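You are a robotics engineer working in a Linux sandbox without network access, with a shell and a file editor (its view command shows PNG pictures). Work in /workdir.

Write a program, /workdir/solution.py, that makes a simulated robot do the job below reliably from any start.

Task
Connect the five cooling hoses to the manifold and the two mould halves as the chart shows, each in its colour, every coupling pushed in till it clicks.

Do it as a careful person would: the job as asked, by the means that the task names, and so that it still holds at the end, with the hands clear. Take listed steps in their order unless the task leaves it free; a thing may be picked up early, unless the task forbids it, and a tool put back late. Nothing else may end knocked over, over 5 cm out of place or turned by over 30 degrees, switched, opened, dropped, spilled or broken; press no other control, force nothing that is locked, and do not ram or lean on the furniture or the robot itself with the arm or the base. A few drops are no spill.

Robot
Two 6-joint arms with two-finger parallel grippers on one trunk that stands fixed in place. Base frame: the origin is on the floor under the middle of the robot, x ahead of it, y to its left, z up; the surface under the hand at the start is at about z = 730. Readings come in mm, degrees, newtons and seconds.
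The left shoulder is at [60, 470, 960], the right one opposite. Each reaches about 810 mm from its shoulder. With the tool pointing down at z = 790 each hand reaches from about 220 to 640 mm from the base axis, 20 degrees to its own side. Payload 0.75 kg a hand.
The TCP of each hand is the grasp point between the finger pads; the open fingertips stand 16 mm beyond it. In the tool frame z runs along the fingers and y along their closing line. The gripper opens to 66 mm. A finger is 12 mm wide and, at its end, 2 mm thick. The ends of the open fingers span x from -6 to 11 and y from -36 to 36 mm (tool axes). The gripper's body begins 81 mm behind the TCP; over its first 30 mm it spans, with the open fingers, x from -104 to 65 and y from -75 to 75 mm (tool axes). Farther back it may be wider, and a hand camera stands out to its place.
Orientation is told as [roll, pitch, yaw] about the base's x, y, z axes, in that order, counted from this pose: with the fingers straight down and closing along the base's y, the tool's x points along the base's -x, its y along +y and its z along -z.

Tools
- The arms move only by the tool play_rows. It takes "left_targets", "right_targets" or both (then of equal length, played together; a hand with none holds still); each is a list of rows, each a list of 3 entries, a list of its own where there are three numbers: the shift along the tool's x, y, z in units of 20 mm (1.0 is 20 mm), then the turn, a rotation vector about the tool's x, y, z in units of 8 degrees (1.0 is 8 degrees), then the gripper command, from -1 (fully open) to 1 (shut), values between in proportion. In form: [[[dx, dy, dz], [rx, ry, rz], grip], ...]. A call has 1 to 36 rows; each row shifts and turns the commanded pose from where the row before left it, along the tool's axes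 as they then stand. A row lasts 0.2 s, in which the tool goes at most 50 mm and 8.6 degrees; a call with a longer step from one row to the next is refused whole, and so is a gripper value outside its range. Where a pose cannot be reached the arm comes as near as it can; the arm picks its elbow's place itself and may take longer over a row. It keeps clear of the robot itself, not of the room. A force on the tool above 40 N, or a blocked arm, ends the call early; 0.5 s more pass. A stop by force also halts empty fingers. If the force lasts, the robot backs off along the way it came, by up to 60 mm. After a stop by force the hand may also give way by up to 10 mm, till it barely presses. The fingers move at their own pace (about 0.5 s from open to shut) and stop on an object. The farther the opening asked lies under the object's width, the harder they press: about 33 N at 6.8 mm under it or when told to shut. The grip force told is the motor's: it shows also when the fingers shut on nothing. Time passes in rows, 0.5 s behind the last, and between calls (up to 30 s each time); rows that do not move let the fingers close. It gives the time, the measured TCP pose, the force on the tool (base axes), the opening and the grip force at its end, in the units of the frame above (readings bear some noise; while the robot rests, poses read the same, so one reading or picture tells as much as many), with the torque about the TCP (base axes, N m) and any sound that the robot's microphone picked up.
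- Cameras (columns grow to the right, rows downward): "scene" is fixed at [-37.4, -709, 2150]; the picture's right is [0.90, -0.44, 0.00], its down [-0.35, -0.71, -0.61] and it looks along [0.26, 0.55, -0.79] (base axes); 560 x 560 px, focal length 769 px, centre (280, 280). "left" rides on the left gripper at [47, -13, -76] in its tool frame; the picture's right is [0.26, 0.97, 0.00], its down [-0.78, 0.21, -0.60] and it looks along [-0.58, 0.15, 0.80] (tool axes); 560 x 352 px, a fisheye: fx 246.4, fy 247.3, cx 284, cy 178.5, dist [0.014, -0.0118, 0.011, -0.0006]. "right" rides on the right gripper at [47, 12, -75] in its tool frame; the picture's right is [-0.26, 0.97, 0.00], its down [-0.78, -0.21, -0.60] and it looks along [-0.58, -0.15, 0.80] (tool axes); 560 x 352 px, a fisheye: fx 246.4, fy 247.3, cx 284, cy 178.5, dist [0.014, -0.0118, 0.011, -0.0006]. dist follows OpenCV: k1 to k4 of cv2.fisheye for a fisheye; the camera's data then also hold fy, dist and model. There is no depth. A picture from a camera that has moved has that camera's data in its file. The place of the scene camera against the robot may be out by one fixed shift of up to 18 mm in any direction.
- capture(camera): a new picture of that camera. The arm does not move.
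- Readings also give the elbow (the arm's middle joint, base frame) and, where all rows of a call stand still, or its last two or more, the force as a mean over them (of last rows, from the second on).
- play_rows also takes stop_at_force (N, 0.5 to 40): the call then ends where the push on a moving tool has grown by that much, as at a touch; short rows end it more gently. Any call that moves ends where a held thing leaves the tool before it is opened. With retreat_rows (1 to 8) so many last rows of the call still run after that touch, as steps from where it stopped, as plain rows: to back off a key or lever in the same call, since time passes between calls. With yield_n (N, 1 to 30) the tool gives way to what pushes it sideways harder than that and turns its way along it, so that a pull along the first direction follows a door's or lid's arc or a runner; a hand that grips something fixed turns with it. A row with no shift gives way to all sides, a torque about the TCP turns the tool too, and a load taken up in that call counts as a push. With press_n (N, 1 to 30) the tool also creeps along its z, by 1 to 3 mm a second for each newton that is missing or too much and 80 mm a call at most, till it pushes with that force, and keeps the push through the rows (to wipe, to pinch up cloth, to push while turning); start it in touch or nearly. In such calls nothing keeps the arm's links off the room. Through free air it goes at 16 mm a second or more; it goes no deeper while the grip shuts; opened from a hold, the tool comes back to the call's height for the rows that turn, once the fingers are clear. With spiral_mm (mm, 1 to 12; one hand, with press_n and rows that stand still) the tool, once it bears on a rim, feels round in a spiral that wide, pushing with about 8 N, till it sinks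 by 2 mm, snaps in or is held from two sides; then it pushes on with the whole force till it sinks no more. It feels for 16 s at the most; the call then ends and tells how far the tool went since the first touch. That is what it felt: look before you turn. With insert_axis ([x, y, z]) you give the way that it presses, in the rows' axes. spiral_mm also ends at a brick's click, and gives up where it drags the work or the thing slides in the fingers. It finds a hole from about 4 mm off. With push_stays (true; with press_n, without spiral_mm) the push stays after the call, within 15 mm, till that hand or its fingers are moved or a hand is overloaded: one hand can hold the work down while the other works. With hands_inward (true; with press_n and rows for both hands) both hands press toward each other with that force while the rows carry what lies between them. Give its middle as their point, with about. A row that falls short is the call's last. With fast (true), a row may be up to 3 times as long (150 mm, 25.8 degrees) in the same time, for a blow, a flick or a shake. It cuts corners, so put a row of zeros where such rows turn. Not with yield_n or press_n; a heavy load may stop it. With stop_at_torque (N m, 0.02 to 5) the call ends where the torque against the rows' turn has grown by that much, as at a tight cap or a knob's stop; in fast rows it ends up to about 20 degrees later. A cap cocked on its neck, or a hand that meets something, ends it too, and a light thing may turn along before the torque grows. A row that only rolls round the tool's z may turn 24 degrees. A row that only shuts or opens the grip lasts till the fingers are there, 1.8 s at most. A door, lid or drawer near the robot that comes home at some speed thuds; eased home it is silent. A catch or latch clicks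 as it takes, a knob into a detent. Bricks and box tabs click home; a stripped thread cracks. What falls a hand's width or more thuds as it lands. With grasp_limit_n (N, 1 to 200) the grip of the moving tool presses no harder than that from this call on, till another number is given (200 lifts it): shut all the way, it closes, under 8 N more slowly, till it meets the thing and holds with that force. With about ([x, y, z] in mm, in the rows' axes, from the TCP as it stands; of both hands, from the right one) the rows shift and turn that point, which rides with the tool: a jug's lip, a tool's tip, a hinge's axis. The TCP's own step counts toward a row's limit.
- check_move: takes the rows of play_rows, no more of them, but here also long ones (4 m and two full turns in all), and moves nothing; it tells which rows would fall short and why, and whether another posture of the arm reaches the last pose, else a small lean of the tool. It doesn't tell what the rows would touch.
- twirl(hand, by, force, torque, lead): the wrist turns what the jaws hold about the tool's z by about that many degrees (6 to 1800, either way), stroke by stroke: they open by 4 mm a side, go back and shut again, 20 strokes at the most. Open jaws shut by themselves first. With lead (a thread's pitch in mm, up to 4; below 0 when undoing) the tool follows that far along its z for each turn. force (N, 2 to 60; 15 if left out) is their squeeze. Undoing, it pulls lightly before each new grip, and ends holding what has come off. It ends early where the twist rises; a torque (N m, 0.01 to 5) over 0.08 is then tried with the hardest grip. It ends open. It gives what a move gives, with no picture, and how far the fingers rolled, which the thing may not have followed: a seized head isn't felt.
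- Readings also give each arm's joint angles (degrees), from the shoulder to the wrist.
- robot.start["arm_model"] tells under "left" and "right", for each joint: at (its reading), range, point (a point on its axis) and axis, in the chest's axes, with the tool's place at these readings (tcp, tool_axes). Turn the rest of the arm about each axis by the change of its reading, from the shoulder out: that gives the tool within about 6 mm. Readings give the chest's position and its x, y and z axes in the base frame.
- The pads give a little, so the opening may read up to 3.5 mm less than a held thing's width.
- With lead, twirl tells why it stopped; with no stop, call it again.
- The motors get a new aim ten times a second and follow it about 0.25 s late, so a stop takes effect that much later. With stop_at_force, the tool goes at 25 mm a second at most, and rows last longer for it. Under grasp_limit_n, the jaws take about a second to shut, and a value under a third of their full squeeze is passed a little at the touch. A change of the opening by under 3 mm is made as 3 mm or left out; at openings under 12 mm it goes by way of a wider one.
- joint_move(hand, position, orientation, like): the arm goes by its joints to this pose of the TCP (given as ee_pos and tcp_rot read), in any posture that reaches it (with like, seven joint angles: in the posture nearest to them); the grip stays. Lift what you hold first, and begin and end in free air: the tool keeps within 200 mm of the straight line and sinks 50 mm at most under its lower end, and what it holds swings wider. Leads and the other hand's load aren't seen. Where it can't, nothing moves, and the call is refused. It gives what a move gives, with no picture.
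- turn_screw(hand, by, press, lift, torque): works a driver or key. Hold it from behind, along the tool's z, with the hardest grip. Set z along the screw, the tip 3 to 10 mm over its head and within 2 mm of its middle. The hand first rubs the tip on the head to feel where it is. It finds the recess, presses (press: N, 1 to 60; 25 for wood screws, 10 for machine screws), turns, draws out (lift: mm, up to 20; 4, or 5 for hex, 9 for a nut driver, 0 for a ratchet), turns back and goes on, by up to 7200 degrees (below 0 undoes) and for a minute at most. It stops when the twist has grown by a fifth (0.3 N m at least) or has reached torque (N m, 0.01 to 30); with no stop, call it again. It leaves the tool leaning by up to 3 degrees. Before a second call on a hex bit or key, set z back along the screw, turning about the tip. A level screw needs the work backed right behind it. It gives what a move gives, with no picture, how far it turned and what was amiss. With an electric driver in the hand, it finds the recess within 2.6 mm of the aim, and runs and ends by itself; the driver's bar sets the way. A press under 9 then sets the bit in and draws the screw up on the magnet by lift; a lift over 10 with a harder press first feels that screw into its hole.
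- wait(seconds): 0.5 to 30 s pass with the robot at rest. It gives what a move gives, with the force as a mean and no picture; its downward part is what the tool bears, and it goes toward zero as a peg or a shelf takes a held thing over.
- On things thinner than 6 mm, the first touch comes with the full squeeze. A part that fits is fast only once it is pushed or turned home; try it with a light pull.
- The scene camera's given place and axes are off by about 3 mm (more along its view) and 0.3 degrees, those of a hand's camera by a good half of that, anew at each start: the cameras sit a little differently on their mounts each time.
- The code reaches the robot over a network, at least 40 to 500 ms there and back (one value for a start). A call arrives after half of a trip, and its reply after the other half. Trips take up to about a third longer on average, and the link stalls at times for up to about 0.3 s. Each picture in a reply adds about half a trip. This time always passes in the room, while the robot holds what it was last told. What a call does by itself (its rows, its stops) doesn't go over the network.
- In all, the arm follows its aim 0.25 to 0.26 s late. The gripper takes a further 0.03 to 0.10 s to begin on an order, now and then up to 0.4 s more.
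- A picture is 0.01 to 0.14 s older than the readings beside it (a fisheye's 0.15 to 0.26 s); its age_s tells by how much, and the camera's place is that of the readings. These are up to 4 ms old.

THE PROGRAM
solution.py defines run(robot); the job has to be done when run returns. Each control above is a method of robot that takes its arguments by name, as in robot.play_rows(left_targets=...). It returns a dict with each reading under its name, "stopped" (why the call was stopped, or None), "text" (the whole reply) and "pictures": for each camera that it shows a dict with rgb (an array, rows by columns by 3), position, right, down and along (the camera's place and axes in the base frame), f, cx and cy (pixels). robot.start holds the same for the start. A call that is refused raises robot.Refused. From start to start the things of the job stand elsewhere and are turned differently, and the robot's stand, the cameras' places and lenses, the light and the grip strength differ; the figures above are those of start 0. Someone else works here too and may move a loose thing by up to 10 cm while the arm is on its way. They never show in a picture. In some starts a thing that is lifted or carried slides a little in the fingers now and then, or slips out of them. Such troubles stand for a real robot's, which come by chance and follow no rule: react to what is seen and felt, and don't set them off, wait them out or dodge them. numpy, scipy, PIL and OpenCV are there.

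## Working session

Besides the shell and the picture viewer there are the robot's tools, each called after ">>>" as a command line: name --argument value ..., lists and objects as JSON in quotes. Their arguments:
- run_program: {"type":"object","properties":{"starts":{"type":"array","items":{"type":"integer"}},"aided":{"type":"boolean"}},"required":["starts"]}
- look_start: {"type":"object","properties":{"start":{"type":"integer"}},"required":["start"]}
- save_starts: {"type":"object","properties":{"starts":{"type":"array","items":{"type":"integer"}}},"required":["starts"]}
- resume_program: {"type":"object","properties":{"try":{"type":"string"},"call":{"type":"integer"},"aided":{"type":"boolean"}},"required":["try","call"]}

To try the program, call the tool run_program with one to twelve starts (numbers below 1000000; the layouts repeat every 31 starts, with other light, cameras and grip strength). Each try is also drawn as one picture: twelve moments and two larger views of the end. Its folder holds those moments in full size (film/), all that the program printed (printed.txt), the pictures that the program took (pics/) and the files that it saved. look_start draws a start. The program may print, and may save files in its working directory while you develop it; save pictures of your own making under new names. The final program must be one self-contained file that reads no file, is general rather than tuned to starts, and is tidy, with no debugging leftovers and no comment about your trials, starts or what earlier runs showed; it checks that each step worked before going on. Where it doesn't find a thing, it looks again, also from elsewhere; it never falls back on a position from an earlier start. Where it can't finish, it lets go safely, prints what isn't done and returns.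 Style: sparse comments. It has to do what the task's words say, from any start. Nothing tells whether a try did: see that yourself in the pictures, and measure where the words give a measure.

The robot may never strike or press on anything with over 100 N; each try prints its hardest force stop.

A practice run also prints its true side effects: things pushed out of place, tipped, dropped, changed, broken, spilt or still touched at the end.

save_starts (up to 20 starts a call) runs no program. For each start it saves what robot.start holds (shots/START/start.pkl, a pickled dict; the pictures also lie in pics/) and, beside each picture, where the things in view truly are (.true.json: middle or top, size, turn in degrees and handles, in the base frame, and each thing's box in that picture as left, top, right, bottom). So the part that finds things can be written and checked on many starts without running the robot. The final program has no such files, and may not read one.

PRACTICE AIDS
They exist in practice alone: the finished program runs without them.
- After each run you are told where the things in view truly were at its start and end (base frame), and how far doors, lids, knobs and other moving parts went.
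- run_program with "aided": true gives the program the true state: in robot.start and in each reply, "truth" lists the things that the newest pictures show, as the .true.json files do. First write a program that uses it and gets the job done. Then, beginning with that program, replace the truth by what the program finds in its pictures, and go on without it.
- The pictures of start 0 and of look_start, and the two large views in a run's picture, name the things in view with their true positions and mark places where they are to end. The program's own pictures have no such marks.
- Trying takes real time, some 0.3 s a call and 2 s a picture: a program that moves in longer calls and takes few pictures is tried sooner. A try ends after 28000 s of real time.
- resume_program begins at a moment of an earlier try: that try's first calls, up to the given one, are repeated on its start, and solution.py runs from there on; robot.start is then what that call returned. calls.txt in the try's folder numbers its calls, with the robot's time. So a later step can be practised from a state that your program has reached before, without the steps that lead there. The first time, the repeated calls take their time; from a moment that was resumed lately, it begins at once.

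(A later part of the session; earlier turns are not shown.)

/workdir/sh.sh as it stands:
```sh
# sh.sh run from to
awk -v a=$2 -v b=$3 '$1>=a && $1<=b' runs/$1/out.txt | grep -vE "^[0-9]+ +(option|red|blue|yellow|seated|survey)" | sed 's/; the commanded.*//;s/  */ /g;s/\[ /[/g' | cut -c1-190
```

View /workdir/v/a.png

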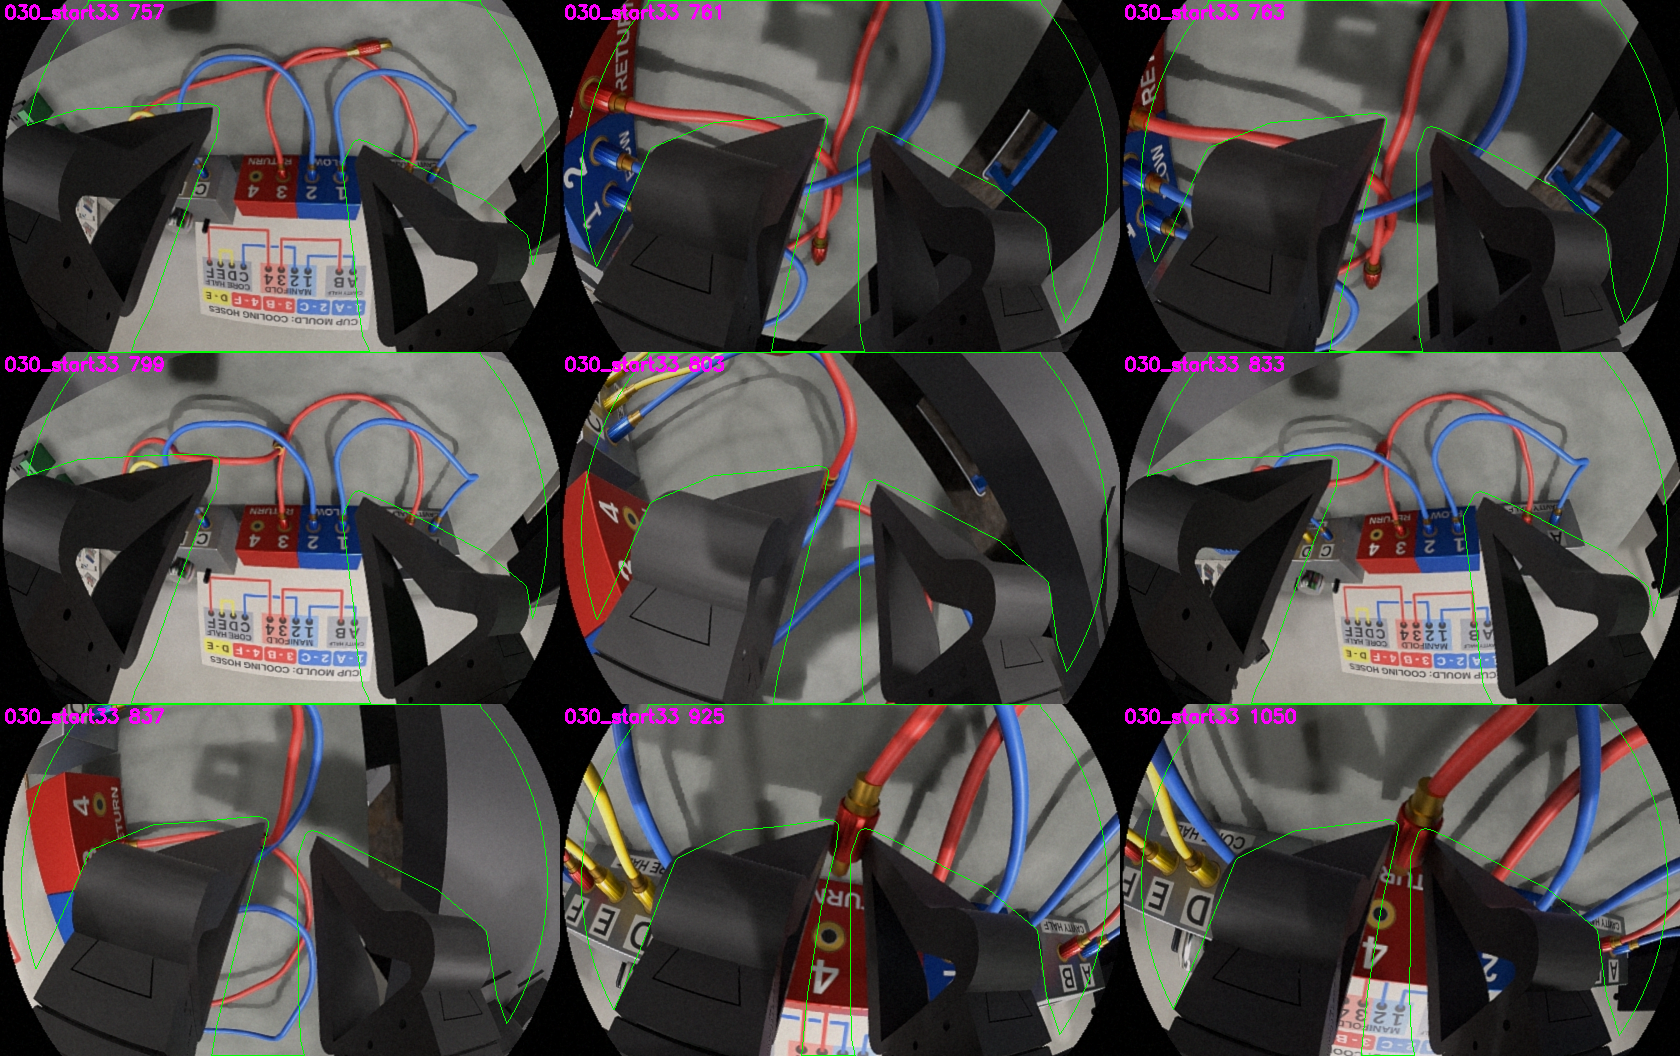

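```bash
cd /workdir; for a in "030_start42 401 506" "030_start42 533 650" "030_start44 557 614" ; do echo == $a; sh sh.sh $a | grep -vE "^[0-9]+ (seats|down|hover|rings|near)" | cut -c1-150; done
```

```text
== 030_start42 401 506
401 PLUG red 4 left [-140.3 -156.5 10. 76.1 21.5 0. ] 30.0 cpu 155
416 shut 14.3 [-2.7 -3.3 1.2 -0.7 -0. -0.1] [-2.3 -0.5 6.6]
417 carry 0 [-0.7 0.7 -1.8] [-0.1 1.5 -4.4] 14.3
418 carry 1 [-1.7 -1. -0.5] [-0.1 -0.6 -4.8] 14.3
419 carry 2 [0.4 0.9 0.6] [3.5 -4.3 -3.7] 14.3
420 carry 3 [-1.9 1.4 -2.6] [-6.1 6.5 -0.2] 14.3
422 held [-5.4 1.4 15.7] from [-3.8 0. 15.1] ang [2.7 21.2] 20 m 0.89 ['4'] now [-39.9 -1. -6.3] TRUE [4.1 -3.6 1.1] tilt 90
428 touch [-0.5 -1.3 -0.3] [-7.5 5.7 2.7]
429 push 6 [0.1 -0.5 -0.3] [-15.7 8.4 3.5]
430 push 10 [0.3 -0.4 0.1] [-17.3 5.1 3. ]
431 missed 2.276124771513791
434 held [-4.1 0.9 15.2] from [-3.8 0. 15.1] ang [-0.2 26.4] 20 m 0.73 ['4'] now [-41.1 -1.6 -9.4] TRUE [5.9 -3.7 1.1] tilt 91
440 touch [-0.3 -1.5 0.4] [-6.8 5.4 1.9]
441 push 6 [-0.3 -1.9 -0.1] [-11.1 4.4 -0.3]
442 push 10 [-0.1 -2.1 -0.3] [-16.1 6.3 2.7]
443 missed 3.1059163331941226
446 held [-5.3 1.5 15.6] from [-3.8 0. 15.1] ang [0.6 23.5] 20 m 0.72 ['4'] now [-37.5 0.3 -5.9] TRUE [4.2 -4.2 1.8] tilt 97
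452 touch [0.9 -0.1 2.7] [-6.1 4.7 2. ]
453 push 6 [1.4 0.2 2.8] [-13.1 6.5 1.6]
454 push 10 [1.6 0.4 2.5] [-19. 8.7 2.9]
455 missed 2.420128499660838
458 held [-3.8 0.6 15.1] from [-3.8 0. 15.1] ang [-0.3 25.9] 20 m 0.76 ['4'] now [-43.1 -1.8 -9. ] TRUE [6.1 -3.9 1.9] tilt 94
464 touch [-0.4 -1.2 -2.2] [-7.7 6.4 2.5]
465 push 6 [-0.2 -1.6 -2.3] [-11. 1.6 3.3]
466 push 10 [-0. -1.6 -3.4] [-18.1 7. 2.9]
467 missed 3.390207227716769
470 held [-5.3 1. 15.6] from [-3.8 0. 15.1] ang [-0.5 21.5] 20 m 0.96 ['4'] now [-36.8 0.7 -5.5] TRUE [3.6 -3. 1.6] tilt 97
476 touch [1.5 2.1 -0.1] [-6.3 5.4 1.9]
477 push 6 [2.1 1.8 -1.2] [-15.4 7.8 4.4]
478 push 10 [3.3 1.5 -4.1] [-17.5 5.9 2.8]
479 push 13 [3.8 1.4 -5.8] [-21.5 7.7 1.5]
480 missed -0.1212825708244667
483 held [-4.9 1. 15.4] from [-3.8 0. 15.1] ang [-0.7 16.2] 20 m 0.99 ['4'] now [-40.7 -0.9 -6.1] TRUE [3.4 -3.7 3.3] tilt 102
489 touch [-1.3 -2.5 -0.8] [-8.8 5.8 1.9]
490 push 6 [-1.1 -3. -0.3] [-13.6 4.1 4.7]
491 push 10 [-0.9 -3.8 -1.3] [-18.3 5.1 4.1]
492 missed 2.0735938574720465
495 held [-4.3 0.8 15.3] from [-3.8 0. 15.1] ang [-0.4 14.9] 20 m 0.98 ['4'] now [-39.5 0.5 -6.5] TRUE [4. -3.5 3.8] tilt 98
501 touch [-0.5 -0.9 -0.5] [-6.5 4.5 1.5]
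502 push 6 [0.1 -0.3 1.1] [-11.1 3.9 3.2]
503 push 10 [0.5 -0.1 0.2] [-19.1 8.3 3.2]
504 missed 2.2186338120917966
506 SETBACK the coupling does not go in
== 030_start42 533 650
533 PLUG red 4 left [-146.6 -168.8 10.1 64. 22.7 7. ] 30.0 cpu 172
544 shut 14.1 [-0.9 -1.6 2.3 -0.8 0. 0.2] [0.3 -1.8 2. ]
545 carry 0 [-0.7 4.6 -1.2] [-0.7 2.4 -4.9] 14.1
546 carry 1 [-0.2 -3. 1.9] [4.2 -5.5 -3.2] 14.1
547 carry 2 [-0.8 -0.5 -1.2] [2.6 -5.2 -3.5] 14.4
548 carry 3 [-1.8 3. -1.6] [-4.9 5.8 -0.5] 14.4
550 held [-4.1 0.6 16.5] from [-3.8 0. 16.3] ang [2.3 20.3] 20 m 0.84 ['4'] now [-42.4 -0.4 -9.3] TRUE [4.4 -3.4 1.1] tilt 90
556 touch [-0.2 -1.1 -0.4] [-8. 5.6 1.8]
557 push 6 [0. -1.3 -0.4] [-13.9 4. 4.4]
558 push 10 [0.4 -1.3 -1.8] [-16.5 4.4 2.5]
559 missed 1.9095248988393454
562 held [-2.2 0.5 15.8] from [-3.8 0. 16.3] ang [-0.2 22.3] 20 m 0.76 ['4'] now [-41.9 -1.3 -6.5] TRUE [5.2 -3. 0.7] tilt 93
568 touch [-1.3 -0.7 0.3] [-9.8 7.4 2.9]
569 push 6 [-1.2 -0.9 0.5] [-16.5 8.3 4.1]
570 push 10 [-0.7 -0.7 -0.3] [-19.6 8.5 4.6]
571 missed 4.247025330871338
574 held [-2.5 0.6 15.9] from [-3.8 0. 16.3] ang [-0.1 21.6] 20 m 0.80 ['4'] now [-39.7 0.2 -5.8] TRUE [6.1 -3.1 1. ] tilt 96
580 touch [1.1 -1.4 2.3] [-5.4 5.9 1. ]
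581 push 6 [1.4 -1.6 0.7] [-17. 9. 5.1]
582 push 10 [1.8 -1.9 -1.3] [-17. 4.9 5.9]
583 missed 3.0195642722123486
586 held [-3.3 0.8 16.2] from [-3.8 0. 16.3] ang [-0.4 15.9] 20 m 0.93 ['4'] now [-39.4 0.9 -4.7] TRUE [4.6 -3.2 2.5] tilt 99
592 touch [0.7 -1.8 -3.1] [-6.8 5.2 2.2]
593 push 6 [0.9 -1.9 -3.3] [-16.5 7.6 3.2]
594 push 10 [1. -2. -3.5] [-19.2 7.1 2.7]
595 missed 2.7207317873575914
598 held [-2.7 0.4 16. ] from [-3.8 0. 16.3] ang [-0.4 16.1] 20 m 0.93 ['4'] now [-39.8 -0.1 -7.2] TRUE [4.7 -3. 1.6] tilt 94
604 touch [0. 2.9 0. ] [-8.3 4.8 2.2]
605 push 6 [0.3 3.1 0.1] [-13.7 5.2 4.8]
606 push 10 [0.4 2.4 -0.6] [-20.2 7.1 5.6]
607 missed 2.669199196780654
610 held [-3.1 0.4 16.1] from [-3.8 0. 16.3] ang [-0.2 15.2] 20 m 0.91 ['4'] now [-38.4 -0.3 -6.4] TRUE [4.2 -2.8 2.1] tilt 95
616 touch [0.4 -4.1 0.5] [-8.4 4.9 2. ]
617 push 6 [0.5 -3.8 0.1] [-14.2 6.6 1.8]
618 push 10 [0.7 -3.8 0. ] [-16. 2.9 3.6]
619 missed 2.8102378963527914
622 held [-2.9 0.5 16. ] from [-3.8 0. 16.3] ang [-0.4 15.3] 20 m 0.91 ['4'] now [-38.9 1.2 -8.3] TRUE [4.8 -2.4 2.5] tilt 94
628 touch [0.6 -1. -1.2] [-7.9 5.2 2.3]
629 push 6 [0.7 -1. -1.9] [-16. 8.2 1.3]
630 push 10 [5.8 1.1 -3.6] [-14.7 6.3 -0.3]
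631 push 14 [9.2 0.1 -0.3] [-20.9 5.3 4.1]
632 push 17 [9.8 0.3 -0.2] [-26.5 9.2 5.6]
633 push 20 [10.3 0.5 -0.3] [-29.7 10.6 6.2]
634 push 23 [12. 0.4 -0.5] [-30. 7.5 5.9]
641 ferrule 5.5 [0.8 1. 1.2 -0.2 -0.1 -0.2]
642 push 12 [-1.1 -0.1 1.8] [-11.5 0.8 1.6]
643 push 17 [0.1 -1.3 -1. ] [-20.2 3.5 2.8]
644 push 21 [0.9 -1.4 -0.2] [-18.9 -0.9 2.9]
645 ** None snap
645 push 25 [5. 1.6 0.3] [-23.8 3.7 -0.8]
== 030_start44 557 614
557 PLUG red 4 left [-124.1 -154.1 10. 56.8 15.4 0. ] 30.0 cpu 186
570 shut 14.2 [1. -2.3 0.1 -0.4 0.1 -0.6] [-3.3 3.2 4.4]
571 carry 0 [-2.2 2.2 -2.2] [-0.2 1. -4.4] 14.2
572 carry 1 [0.1 -0. -0.3] [-0.4 1.3 -5. ] 14.2
573 carry 2 [-0.4 -0.1 0.8] [-3.7 4.3 1.4] 14.2
574 carry 3 [0.5 2.2 -2. ] [-3.3 5.3 0.5] 14.2
576 held [-5.4 0. 15.4] from [-3.8 0. 14.8] ang [-0.2 21.7] 20 m 0.75 ['4'] now [-43. -6.1 -8.4] TRUE [1.8 -2.2 2.1] tilt 86
582 touch [2.6 -0.6 0.3] [-3.2 4.2 1.7]
583 push 6 [3.6 -0.7 -0.5] [-13.8 7. 3.1]
584 push 10 [4.1 -0.6 -3. ] [-16.9 7.1 2.8]
585 push 13 [5.5 -0. -6.2] [-16.6 2.8 0.3]
586 missed -4.6
589 held [-5.2 0.7 15.2] from [-3.8 0. 14.8] ang [-0.7 10.4] 20 m 0.98 ['4'] now [-48. -3.4 -4.5] TRUE [0.3 -2.4 4.8] tilt 100
595 touch [-0.6 -0.7 0. ] [-7.7 5.3 2.4]
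596 push 6 [-0.4 -1. -0.2] [-13.3 6.7 2.1]
597 push 10 [-0. -1.4 -0.8] [-20.3 7. 3.6]
598 missed -3.764222566054101
601 held [-5.7 0.9 15.3] from [-3.8 0. 14.8] ang [-0.5 5.7] 20 m 0.90 ['4'] now [-44.7 -4. -6.9] TRUE [1.6 -2.7 5.6] tilt 91
607 touch [0.6 -0.7 0.7] [-7.6 5.9 1.7]
608 push 6 [0.7 -0.6 0.7] [-15.1 6.1 1.5]
609 push 10 [1.5 -0.6 -1.4] [-18.3 7.9 2.6]
610 missed -4.578046726705985
613 held [-5.1 0.5 15. ] from [-3.8 0. 14.8] ang [-0.6 1.3] 20 m 0.90 ['4'] now [-47.5 -5. -7.1] TRUE [1.9 -2.8 5.5] tilt 91
614 SETBACK the coupling sits badly in the fingers
```

```bash
cd /workdir; for a in "030_start68 551 646" "030_start50 324 394" "030_start68 409 446" "030_start44 202 248"; do echo == $a; sh sh.sh $a | grep -vE "^[0-9]+ (seats|down|hover|rings|near)" | cut -c1-150; done
```

```text
== 030_start68 551 646
551 PLUG red 4 left [-148.8 -134.2 10.5 78.6 13.4 0. ] 30.0 cpu 174
567 shut 14.6 [-0.8 -1.8 -1.5 -0.8 0.1 -0. ] [1.2 -3. 6.2]
568 carry 0 [-2.3 -1.6 0.3] [-0.2 0.7 -4.2] 14.6
569 carry 1 [-0.2 0.6 -1.2] [-0.7 0.8 -4.5] 14.6
570 carry 2 [0.4 -0.6 1.3] [3.8 -5.8 -3.6] 14.3
571 carry 3 [-1.6 2.5 -1.8] [-4.6 5.4 0.3] 14.3
573 held [-6.3 2.2 15.7] from [-3.8 -0. 14.8] ang [-0.3 21.4] 20 m 0.68 ['4'] now [-41.6 0.2 -12. ] TRUE [-2.6 -2.7 1.7] tilt 87
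579 touch [0.8 -1.4 -0.1] [-4.3 5. 2. ]
580 push 6 [3.6 -0.7 0.1] [-11.9 3.7 3.8]
581 push 10 [4.3 -1.5 -1.5] [-15.3 4.6 2.3]
582 push 13 [5.3 -1.6 -4.3] [-20.2 9.9 1.7]
583 missed -4.6
586 held [-6.2 2.6 15.6] from [-3.8 -0. 14.8] ang [-0.3 12.2] 20 m 0.93 ['4'] now [-48.9 -4.7 -5.1] TRUE [-4.7 -3.2 3.7] tilt 97
592 touch [-0.2 -0.2 0.8] [-6.7 5.1 1.7]
593 push 6 [0. -0.3 0.8] [-13.6 4.6 4.1]
594 push 10 [0.2 -0.4 0.3] [-14.2 4.6 1.6]
595 missed -4.022263731864989
598 held [-7. 2.5 15.8] from [-3.8 -0. 14.8] ang [-0.5 8.7] 20 m 0.90 ['4'] now [-46.4 -3.9 -8.3] TRUE [-4. -4. 3.8] tilt 89
604 touch [0.7 0.4 2.5] [-6.5 4.1 1.1]
605 push 6 [0.9 0. 2.1] [-12.5 5. 2.3]
606 push 10 [1.2 -0.4 1.4] [-17.6 7.4 1.1]
607 missed -4.5402581636910515
610 held [-7. 2.3 15.8] from [-3.8 -0. 14.8] ang [-0.4 7.1] 20 m 0.90 ['4'] now [-47.2 -3.9 -9.3] TRUE [-4.4 -3.9 4.5] tilt 87
616 touch [0.7 -0.3 -4.1] [-7.9 5.9 2.5]
617 push 6 [1. -0.7 -3.8] [-17.4 10. 4.7]
618 push 10 [1.2 -0.7 -5.1] [-22. 9.9 4.8]
619 missed -5.066014973955717
622 held [-6.5 2.3 15.5] from [-3.8 -0. 14.8] ang [-0.3 5.3] 20 m 0.90 ['4'] now [-46.8 -3.4 -9.6] TRUE [-3.1 -3.3 5.2] tilt 87
628 touch [1.1 0.8 -1.4] [-6. 5.4 1.4]
629 push 6 [4.1 -0.2 -0. ] [-10.7 3.3 0.8]
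630 push 10 [7.5 -0. -0.5] [-19.3 8.7 3.1]
631 push 14 [9.2 -0. -1.3] [-23. 9.7 2.9]
632 push 17 [10.4 0.1 -1.6] [-26.4 9.4 1.9]
633 push 20 [13.2 -0.2 -2. ] [-13.5 -4.5 3.4]
634 push 23 [13.1 -0.2 -1.8] [-23.9 1.9 -2.3]
641 ferrule 5.4 [0.3 -1.1 0.7 -0.2 0. -0.2]
642 ** None snap
642 push 12 [-2. -0.4 1.3] [-13.3 1. -1.5]
== 030_start50 324 394
324 PLUG red 4 left [-114.6 -151. 10.2 64.3 21.3 0. ] 30.0 cpu 110
338 shut 14.6 [2.2 1.3 -1.2 -0.6 0.2 -0.1] [-2. 1.1 1.6]
339 carry 0 [-0.6 2. -1.9] [0.1 0.9 -5.2] 14.6
340 carry 1 [-1. -1.3 0.7] [1.1 -1. -5.4] 14.6
341 carry 2 [0.7 2.6 -1. ] [4.7 -5.7 -4.4] 14.6
342 carry 3 [-1.7 0.9 -0.1] [-4.7 7.3 0.2] 14.6
344 held [-2. 1. 14.5] from [-3.8 0. 15.1] ang [1.5 20.5] 20 m 0.75 ['4'] now [-46.4 -1.7 -6.5] TRUE [-2.2 -0.7 1.3] tilt 89
350 touch [1.3 -1.1 0.2] [-8.5 6.5 1.8]
351 push 6 [1.7 -1.8 -0.7] [-16.9 9.6 4. ]
352 push 10 [2. -2.2 -2.5] [-15.8 5.2 3.8]
353 missed -1.0365202602424164
356 held [-1.8 0.9 14.4] from [-3.8 0. 15.1] ang [-0.9 18.8] 20 m 0.89 ['4'] now [-39.8 -0.2 -7.9] TRUE [-1.8 -0.4 1.3] tilt 93
362 touch [0.4 -0.9 1.1] [-8.2 7.7 1.2]
363 push 6 [0.5 -1.4 1.3] [-16.5 10. 3.1]
364 push 10 [0.8 -1.5 0.5] [-20.6 9.8 4.7]
365 missed -1.1083473508026107
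368 held [-1.7 0.9 14.4] from [-3.8 0. 15.1] ang [-0.8 17.1] 20 m 0.93 ['4'] now [-38.5 -0.8 -8.4] TRUE [-2.2 -0.8 2. ] tilt 92
374 touch [0.2 1. 2.2] [-7.1 6.6 1.8]
375 push 6 [0.3 0.6 1.9] [-12.6 6. 2. ]
376 push 10 [0.5 0.4 1.6] [-18.9 10.4 3. ]
377 missed -0.9285895862327613
380 held [-1.9 0.9 14.4] from [-3.8 0. 15.1] ang [-0.7 16.7] 20 m 0.90 ['4'] now [-41.3 0.9 -9.2] TRUE [-2.2 -0.4 2. ] tilt 90
386 touch [2.3 0. -2.9] [-8.3 7.8 0.8]
387 push 6 [5.4 -0.1 -2.5] [-11.4 6.4 1.8]
388 push 10 [9.4 0. -2.2] [-15.4 6.7 2. ]
389 push 14 [10.7 -0.2 -0.2] [-22.8 9.8 3.2]
390 ** None snap
390 push 17 [15.2 -0.2 -0.6] [-23.5 8.4 -1. ]
== 030_start68 409 446
409 PLUG red F left [-134. -292.4 10.7 -90.3 6.9 0. ] 30.0 cpu 140
426 shut 13.9 [1.2 -0.6 -6. -0. 0. 0.2] [-1.6 3.5 1.8]
427 carry 0 [0.6 -0.8 0.6] [4.1 -5.2 -3.8] 13.9
428 carry 1 [0.3 -0.7 0.9] [5.3 -5.5 -2.8] 13.9
429 carry 2 [-1.1 3.6 -2.8] [-3.8 5.7 0.8] 14.3
430 carry 3 [-2.4 1.3 -3.1] [-2.3 7.1 0.6] 14.3
432 held [-11. 2.8 16.6] from [-3.8 0. 14.2] ang [-1.1 17.7] 20 m 0.83 ['F'] now [-38.4 -6.3 -7. ] TRUE [-10.2 -2.1 3.6] tilt 90
438 touch [2.9 0.2 -0.3] [-6.1 9. 2.6]
439 push 6 [5.2 -0.3 -0.2] [-11.8 8.5 2.6]
440 push 10 [5.6 -2.3 -1.8] [-18.3 12.4 2.7]
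441 push 13 [6.4 -3.9 -3.3] [-16.5 7.7 1.5]
442 missed -4.6
445 held [-10.5 3.2 16.3] from [-3.8 0. 14.2] ang [-1. 7.4] 20 m 0.66 ['F'] now [-47.2 -5.2 -1.6] TRUE [-9.5 -1.1 5. ] tilt 94
446 SETBACK the coupling sits badly in the fingers
== 030_start44 202 248
202 PLUG yellow D left [-167.3 -289.7 9.7 93.5 8.1 0. ] 25.0 cpu 90
216 shut 14.2 [0.6 1. -6.5 0.1 0.1 -0.3] [-0.4 -1.8 3.8]
217 carry 0 [-0.2 5. -2.8] [0.4 0.7 -3.8] 14.2
218 carry 1 [0.2 -1.3 1.1] [-3.5 6.9 0.1] 14.2
219 carry 2 [0.4 0. -2.6] [2.7 -7.4 -2.4] 14.2
220 carry 3 [-0.3 2.7 1. ] [-4.4 6.8 1.4] 14.2
222 held [-6.7 0.8 14.7] from [-3.8 -0. 14.1] ang [0. 11.2] 20 m 0.90 ['D'] now [-41.4 -2.5 -5.1] TRUE [2.1 -0.5 5.3] tilt 91
228 touch [0.8 0.2 0.5] [-6.8 6.9 0.4]
229 push 6 [2.8 1.2 -1.4] [-13.3 7.8 0.5]
230 push 10 [3.1 0.8 -1.8] [-18. 11.2 1.8]
231 push 13 [3.6 0.2 -3. ] [-14.9 4.6 0.5]
232 missed -3.1164323231711024
235 held [-6.6 1.2 14.7] from [-3.8 -0. 14.1] ang [-0.3 7.2] 20 m 0.90 ['D'] now [-46. -5.6 -7.2] TRUE [3.5 0.3 6.6] tilt 91
241 touch [0.5 0.4 1.3] [-7.7 7.8 1.2]
242 push 6 [0.7 -0.2 0. ] [-16. 11.9 2.8]
243 push 10 [1.2 -0.4 -0.6] [-17.7 9.5 2.5]
244 missed -3.613361582639654
247 held [-5.8 1. 14.4] from [-3.8 -0. 14.1] ang [-0.4 5.8] 20 m 0.90 ['D'] now [-47.3 -5.5 -6.5] TRUE [3.6 0.1 6.4] tilt 90
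248 SETBACK the coupling sits badly in the fingers
```

```bash
cd /workdir; cat > st4.py <<'E'
import sys,re,glob,numpy as np
np.set_printoptions(linewidth=200,suppress=True,precision=1)
rows=[]
for pat in sys.argv[1:]:
  for run in sorted(glob.glob('runs/'+pat+'*')):
    if run.endswith('029_start68'): continue
    cur=None
    for l in open(run+'/out.txt'):
        w=l.split()
        if len(w)<2: continue
        if w[1] in('PLUG','SHIFT','survey','RESEAT'):
            if cur and cur['t']: rows.append(cur)
            cur=dict(run=run[5:],call=w[0],socket=w[3],arm=w[4],t=[],rings=[],held=[],miss=0,ok=False,set='',true=[]) if w[1]=='PLUG' else None
        if not cur: continue
        n=lambda s:[float(x) for x in re.findall(r'-?\d+\.?\d*',s)]
        if w[1]=='touch': cur['t'].append(n(l)[1:4])
        if w[1]=='rings': cur['rings'].append(l.count("'")//2)
        if w[1]=='held': cur['held'].append(n(l)[1:4]+[float(re.search(r' m (\S+)',l)[1])]); cur['true'].append(n(l.split('TRUE')[1])[:3] if 'TRUE' in l else [0,0,0])
        if w[1]=='missed': cur['miss']+=1
        if 'snap' in l: cur['ok']=True
        if w[1]=='SETBACK': cur['set']=' '.join(w[2:])
    if cur and cur['t']: rows.append(cur)
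for s in 'AB1234CDEF':
    for arm in('left','right'):
        for single in (0,1):
            R=[r for r in rows if r['socket']==s and r['arm']==arm and (max(r['rings'])<2)==single]
            if R: print(s,arm,'single' if single else 'multi ',len(R),'miss',''.join(str(r['miss'])+('' if r['ok'] else '!') for r in R),'| held y %.1f m %.2f'%(np.mean([r['held'][0][1] for r in R]),np.mean([r['held'][0][3] for r in R])),'first touch',np.mean([r['t'][0] for r in R],0),'true',np.mean([r['true'][0] for r in R],0),np.std([r['true'][0] for r in R],0))
print()
for r in rows:
    if r['miss']>=2: print(r['run'],r['call'],r['socket'],r['arm'],max(r['rings']),r['miss'],r['ok'],r['set'][:30],'last',np.array(r['t'][-1]),'first',np.array(r['t'][0]),'held',np.array(r['held'][0]),'true',np.array(r['true'][0]))
E
python3 st4.py 027 028 029 030
```

```text
A left multi  19 miss 0000000000000000000 | held y 0.5 m 1.05 first touch [ 1.6  0.  -0.3] true [-1.6 -1.7  1. ] [4.8 2.7 1.3]
B left multi  15 miss 000000000000000 | held y 0.6 m 1.05 first touch [ 2.2  0.3 -0.2] true [-2.1 -1.7  1. ] [4.4 3.  1. ]
B left single 4 miss 1000 | held y -0.1 m 1.03 first touch [ 2.1 -0.2 -0.1] true [-0.4 -2.5  0.9] [2.9 0.7 1.1]
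1 left multi  6 miss 000000 | held y 0.3 m 0.87 first touch [ 1.2 -0.   0.2] true [-0.7 -2.7 -0.3] [2.4 2.7 0.8]
1 left single 13 miss 0000001000000 | held y 0.6 m 0.81 first touch [ 1.1 -0.3 -0.2] true [-1.4 -1.2  0.1] [3.9 2.6 1.6]
2 left multi  12 miss 001000000000 | held y 0.5 m 0.82 first touch [ 1.6 -0.2 -0.3] true [-1.3 -2.4  0.8] [3.1 2.5 1.1]
2 left single 7 miss 0030000 | held y 0.5 m 0.86 first touch [ 1.8 -0.7 -0.1] true [-4.  -0.5  0.5] [4.2 2.6 1.3]
3 left multi  8 miss 00014100 | held y 0.7 m 0.80 first touch [ 0.5 -0.4 -0.8] true [-1.5 -1.5 -0. ] [3.2 3.7 1.8]
3 left single 10 miss 0000001000 | held y 0.5 m 0.83 first touch [ 1.7  0.3 -0.2] true [-1.8 -2.1  0.5] [3.8 2.4 1. ]
4 left multi  5 miss 007!30 | held y 0.4 m 0.69 first touch [ 1.3 -0.5 -0.2] true [-2.4 -0.7  0.5] [3.7 4.  1.6]
4 left single 14 miss 10010337!63!1304 | held y 0.8 m 0.80 first touch [ 0.8 -0.7 -0.2] true [-1.3 -1.5  1.3] [3.6 2.5 1.2]
C left multi  3 miss 000 | held y 0.5 m 1.01 first touch [ 1.6 -0.2 -0.5] true [-1.5 -1.6  0.1] [2.3 1.1 1.3]
C left single 2 miss 00 | held y 0.8 m 0.95 first touch [-0.1 -1.2 -1.5] true [ 1.6 -2.6 -0.7] [5.3 1.3 0.2]
C right multi  10 miss 0030000101 | held y -0.5 m 0.93 first touch [0.8 0.9 0.2] true [-2.6 -0.1  1. ] [3.  2.5 2.1]
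C right single 4 miss 0011 | held y 0.0 m 0.96 first touch [ 0.   1.1 -0.3] true [-1.9 -0.2 -0.7] [2.3 3.4 1.2]
D left multi  7 miss 3110012! | held y -0.1 m 1.02 first touch [-1.1 -1.9 -0.9] true [ 0.8 -1.1 -0.4] [2.9 1.5 2.5]
D left single 2 miss 00 | held y 0.6 m 1.04 first touch [ 1.3 -0.6  0.2] true [ 1.8 -2.4  0.6] [2.4 2.  1.6]
D right multi  11 miss 33011001000 | held y 0.0 m 0.96 first touch [-0.   1.  -0.3] true [-1.5  0.4 -0.6] [2.7 3.2 1.5]
E left multi  2 miss 10 | held y 0.3 m 1.02 first touch [ 1.6 -0.3  0.6] true [-2.9 -0.4 -0.4] [2.6 5.1 1.8]
E left single 13 miss 10000003!00000 | held y -0.3 m 1.00 first touch [-0.1 -1.  -0.1] true [-1.7 -0.5  0.1] [3.4 2.1 1.6]
E right multi  5 miss 0!0011 | held y 0.1 m 1.03 first touch [-0.4  0.7 -1. ] true [-1.8 -0.4 -0.2] [1.6 3.6 1.6]
F left single 1 miss 1! | held y 2.8 m 0.83 first touch [ 2.9  0.2 -0.3] true [-10.2  -2.1   3.6] [0. 0. 0.]
F right multi  11 miss 00100110100 | held y -0.1 m 1.02 first touch [ 0.5  1.1 -0.1] true [-1.3 -0.8  0.2] [2.9 2.9 2.4]
F right single 6 miss 000000 | held y -0.2 m 1.03 first touch [ 1.3  0.4 -0.4] true [-3.7  0.7  1.1] [3.5 2.2 1.6]

027_start45 224 D right 4 3 True  last [0.8 0.5 2.1] first [-0.2  2.1 -3.2] held [-4.6 -1.  17.3  0.8] true [ 0.1  4.  -0.8]
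027_start46 72 D left 2 3 True  last [ 1.4 -1.5  2. ] first [-2.7 -3.5 -0.9] held [-3.2 -1.4 16.8  1. ] true [ 2.6 -0.8 -1.7]
027_start62 138 D right 4 3 True  last [2.2 1.  2.6] first [ 0.   0.1 -0.1] held [-4.9  0.7 18.8  0.8] true [-2.9  3.  -1.7]
027_start62 348 C right 3 3 True  last [1.5 0.1 1.7] first [0.8 0.1 0.3] held [-5.4  0.3 15.7  0.9] true [-6.5  2.2  1.2]
028_start60 237 4 left 2 7 False the coupling does not go in last [ 1.3 -0.6 -1.2] first [ 1.6 -1.1  0.1] held [ 0.1 -1.2 18.2  0.7] true [-4.9  3.9 -2.1]
028_start60 460 3 left 2 4 True  last [1.3 1.7 0. ] first [ 0.1 -0.4 -1.8] held [ 0.3 -0.1 13.8  0.9] true [-3.8  3.2  0.9]
029_start50 575 4 left 1 3 True  last [ 1.6 -0.  -2.4] first [ 0.  -0.4 -0. ] held [ 1.   0.9 16.2  0.7] true [-0.3 -0.9  0.6]
029_start54 28 E left 1 3 False the coupling sits badly in the last [ 0.2 -1.5  1. ] first [ 1.1 -0.3  0.2] held [-9.5  0.8 18.   0.9] true [-8.7  0.7  3.6]
029_start54 504 2 left 1 3 True  last [ 1.2 -1.  -2.9] first [ 1.4 -1.7  0. ] held [-3.8  1.1 15.2  0.8] true [-6.6 -2.1  2.4]
029_start54 995 4 left 1 3 True  last [ 1.1 -0.4 -2. ] first [ 1.4 -0.2 -0.3] held [ 0.4  1.6 14.6  0.9] true [-7.8 -3.1  3.9]
029_start67 367 4 left 2 3 True  last [ 1.5 -0.8 -2.2] first [ 0.  -2.5  0.2] held [-6.4  1.2 18.2  0.7] true [-0.1  1.5  2.2]
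030_start42 401 4 left 1 7 False the coupling does not go in last [-0.5 -0.9 -0.5] first [-0.5 -1.3 -0.3] held [-5.4  1.4 15.7  0.9] true [ 4.1 -3.6  1.1]
030_start42 533 4 left 1 6 True  last [ 0.6 -1.  -1.2] first [-0.2 -1.1 -0.4] held [-4.1  0.6 16.5  0.8] true [ 4.4 -3.4  1.1]
030_start44 202 D left 2 2 False the coupling sits badly in the last [0.5 0.4 1.3] first [0.8 0.2 0.5] held [-6.7  0.8 14.7  0.9] true [ 2.1 -0.5  5.3]
030_start44 557 4 left 1 3 False the coupling sits badly in the last [ 0.6 -0.7  0.7] first [ 2.6 -0.6  0.3] held [-5.4  0.  15.4  0.8] true [ 1.8 -2.2  2.1]
030_start50 324 4 left 1 3 True  last [ 2.3  0.  -2.9] first [ 1.3 -1.1  0.2] held [-2.   1.  14.5  0.8] true [-2.2 -0.7  1.3]
030_start68 551 4 left 1 4 True  last [ 1.1  0.8 -1.4] first [ 0.8 -1.4 -0.1] held [-6.3  2.2 15.7  0.7] true [-2.6 -2.7  1.7]
```

```bash
cd /workdir; ls src; wc -l src/*.py; cat mk.sh
```

```text
a_geo.py
b_view.py
c_cal.py
d_arm.py
e_see.py
f_plan.py
g_act.py
h_job.py
y_log.py
z_e1.py
z_e2.py
z_e3.py
z_e4.py
z_e5.py
z_h.py
z_r2.py
z_run.py
z_t1.py
z_t2.py
   200 src/a_geo.py
   119 src/b_view.py
   127 src/c_cal.py
   153 src/d_arm.py
   313 src/e_see.py
   387 src/f_plan.py
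   279 src/g_act.py
   158 src/h_job.py
    63 src/y_log.py
    34 src/z_e1.py
    23 src/z_e2.py
    31 src/z_e3.py
    36 src/z_e4.py
    26 src/z_e5.py
    12 src/z_h.py
    16 src/z_r2.py
     6 src/z_run.py
    15 src/z_t1.py
    25 src/z_t2.py
  2023 total
cd /workdir; cat src/[a-w]_*.py src/y_log.py $1 > solution.py; python3 -m py_compile solution.py
```

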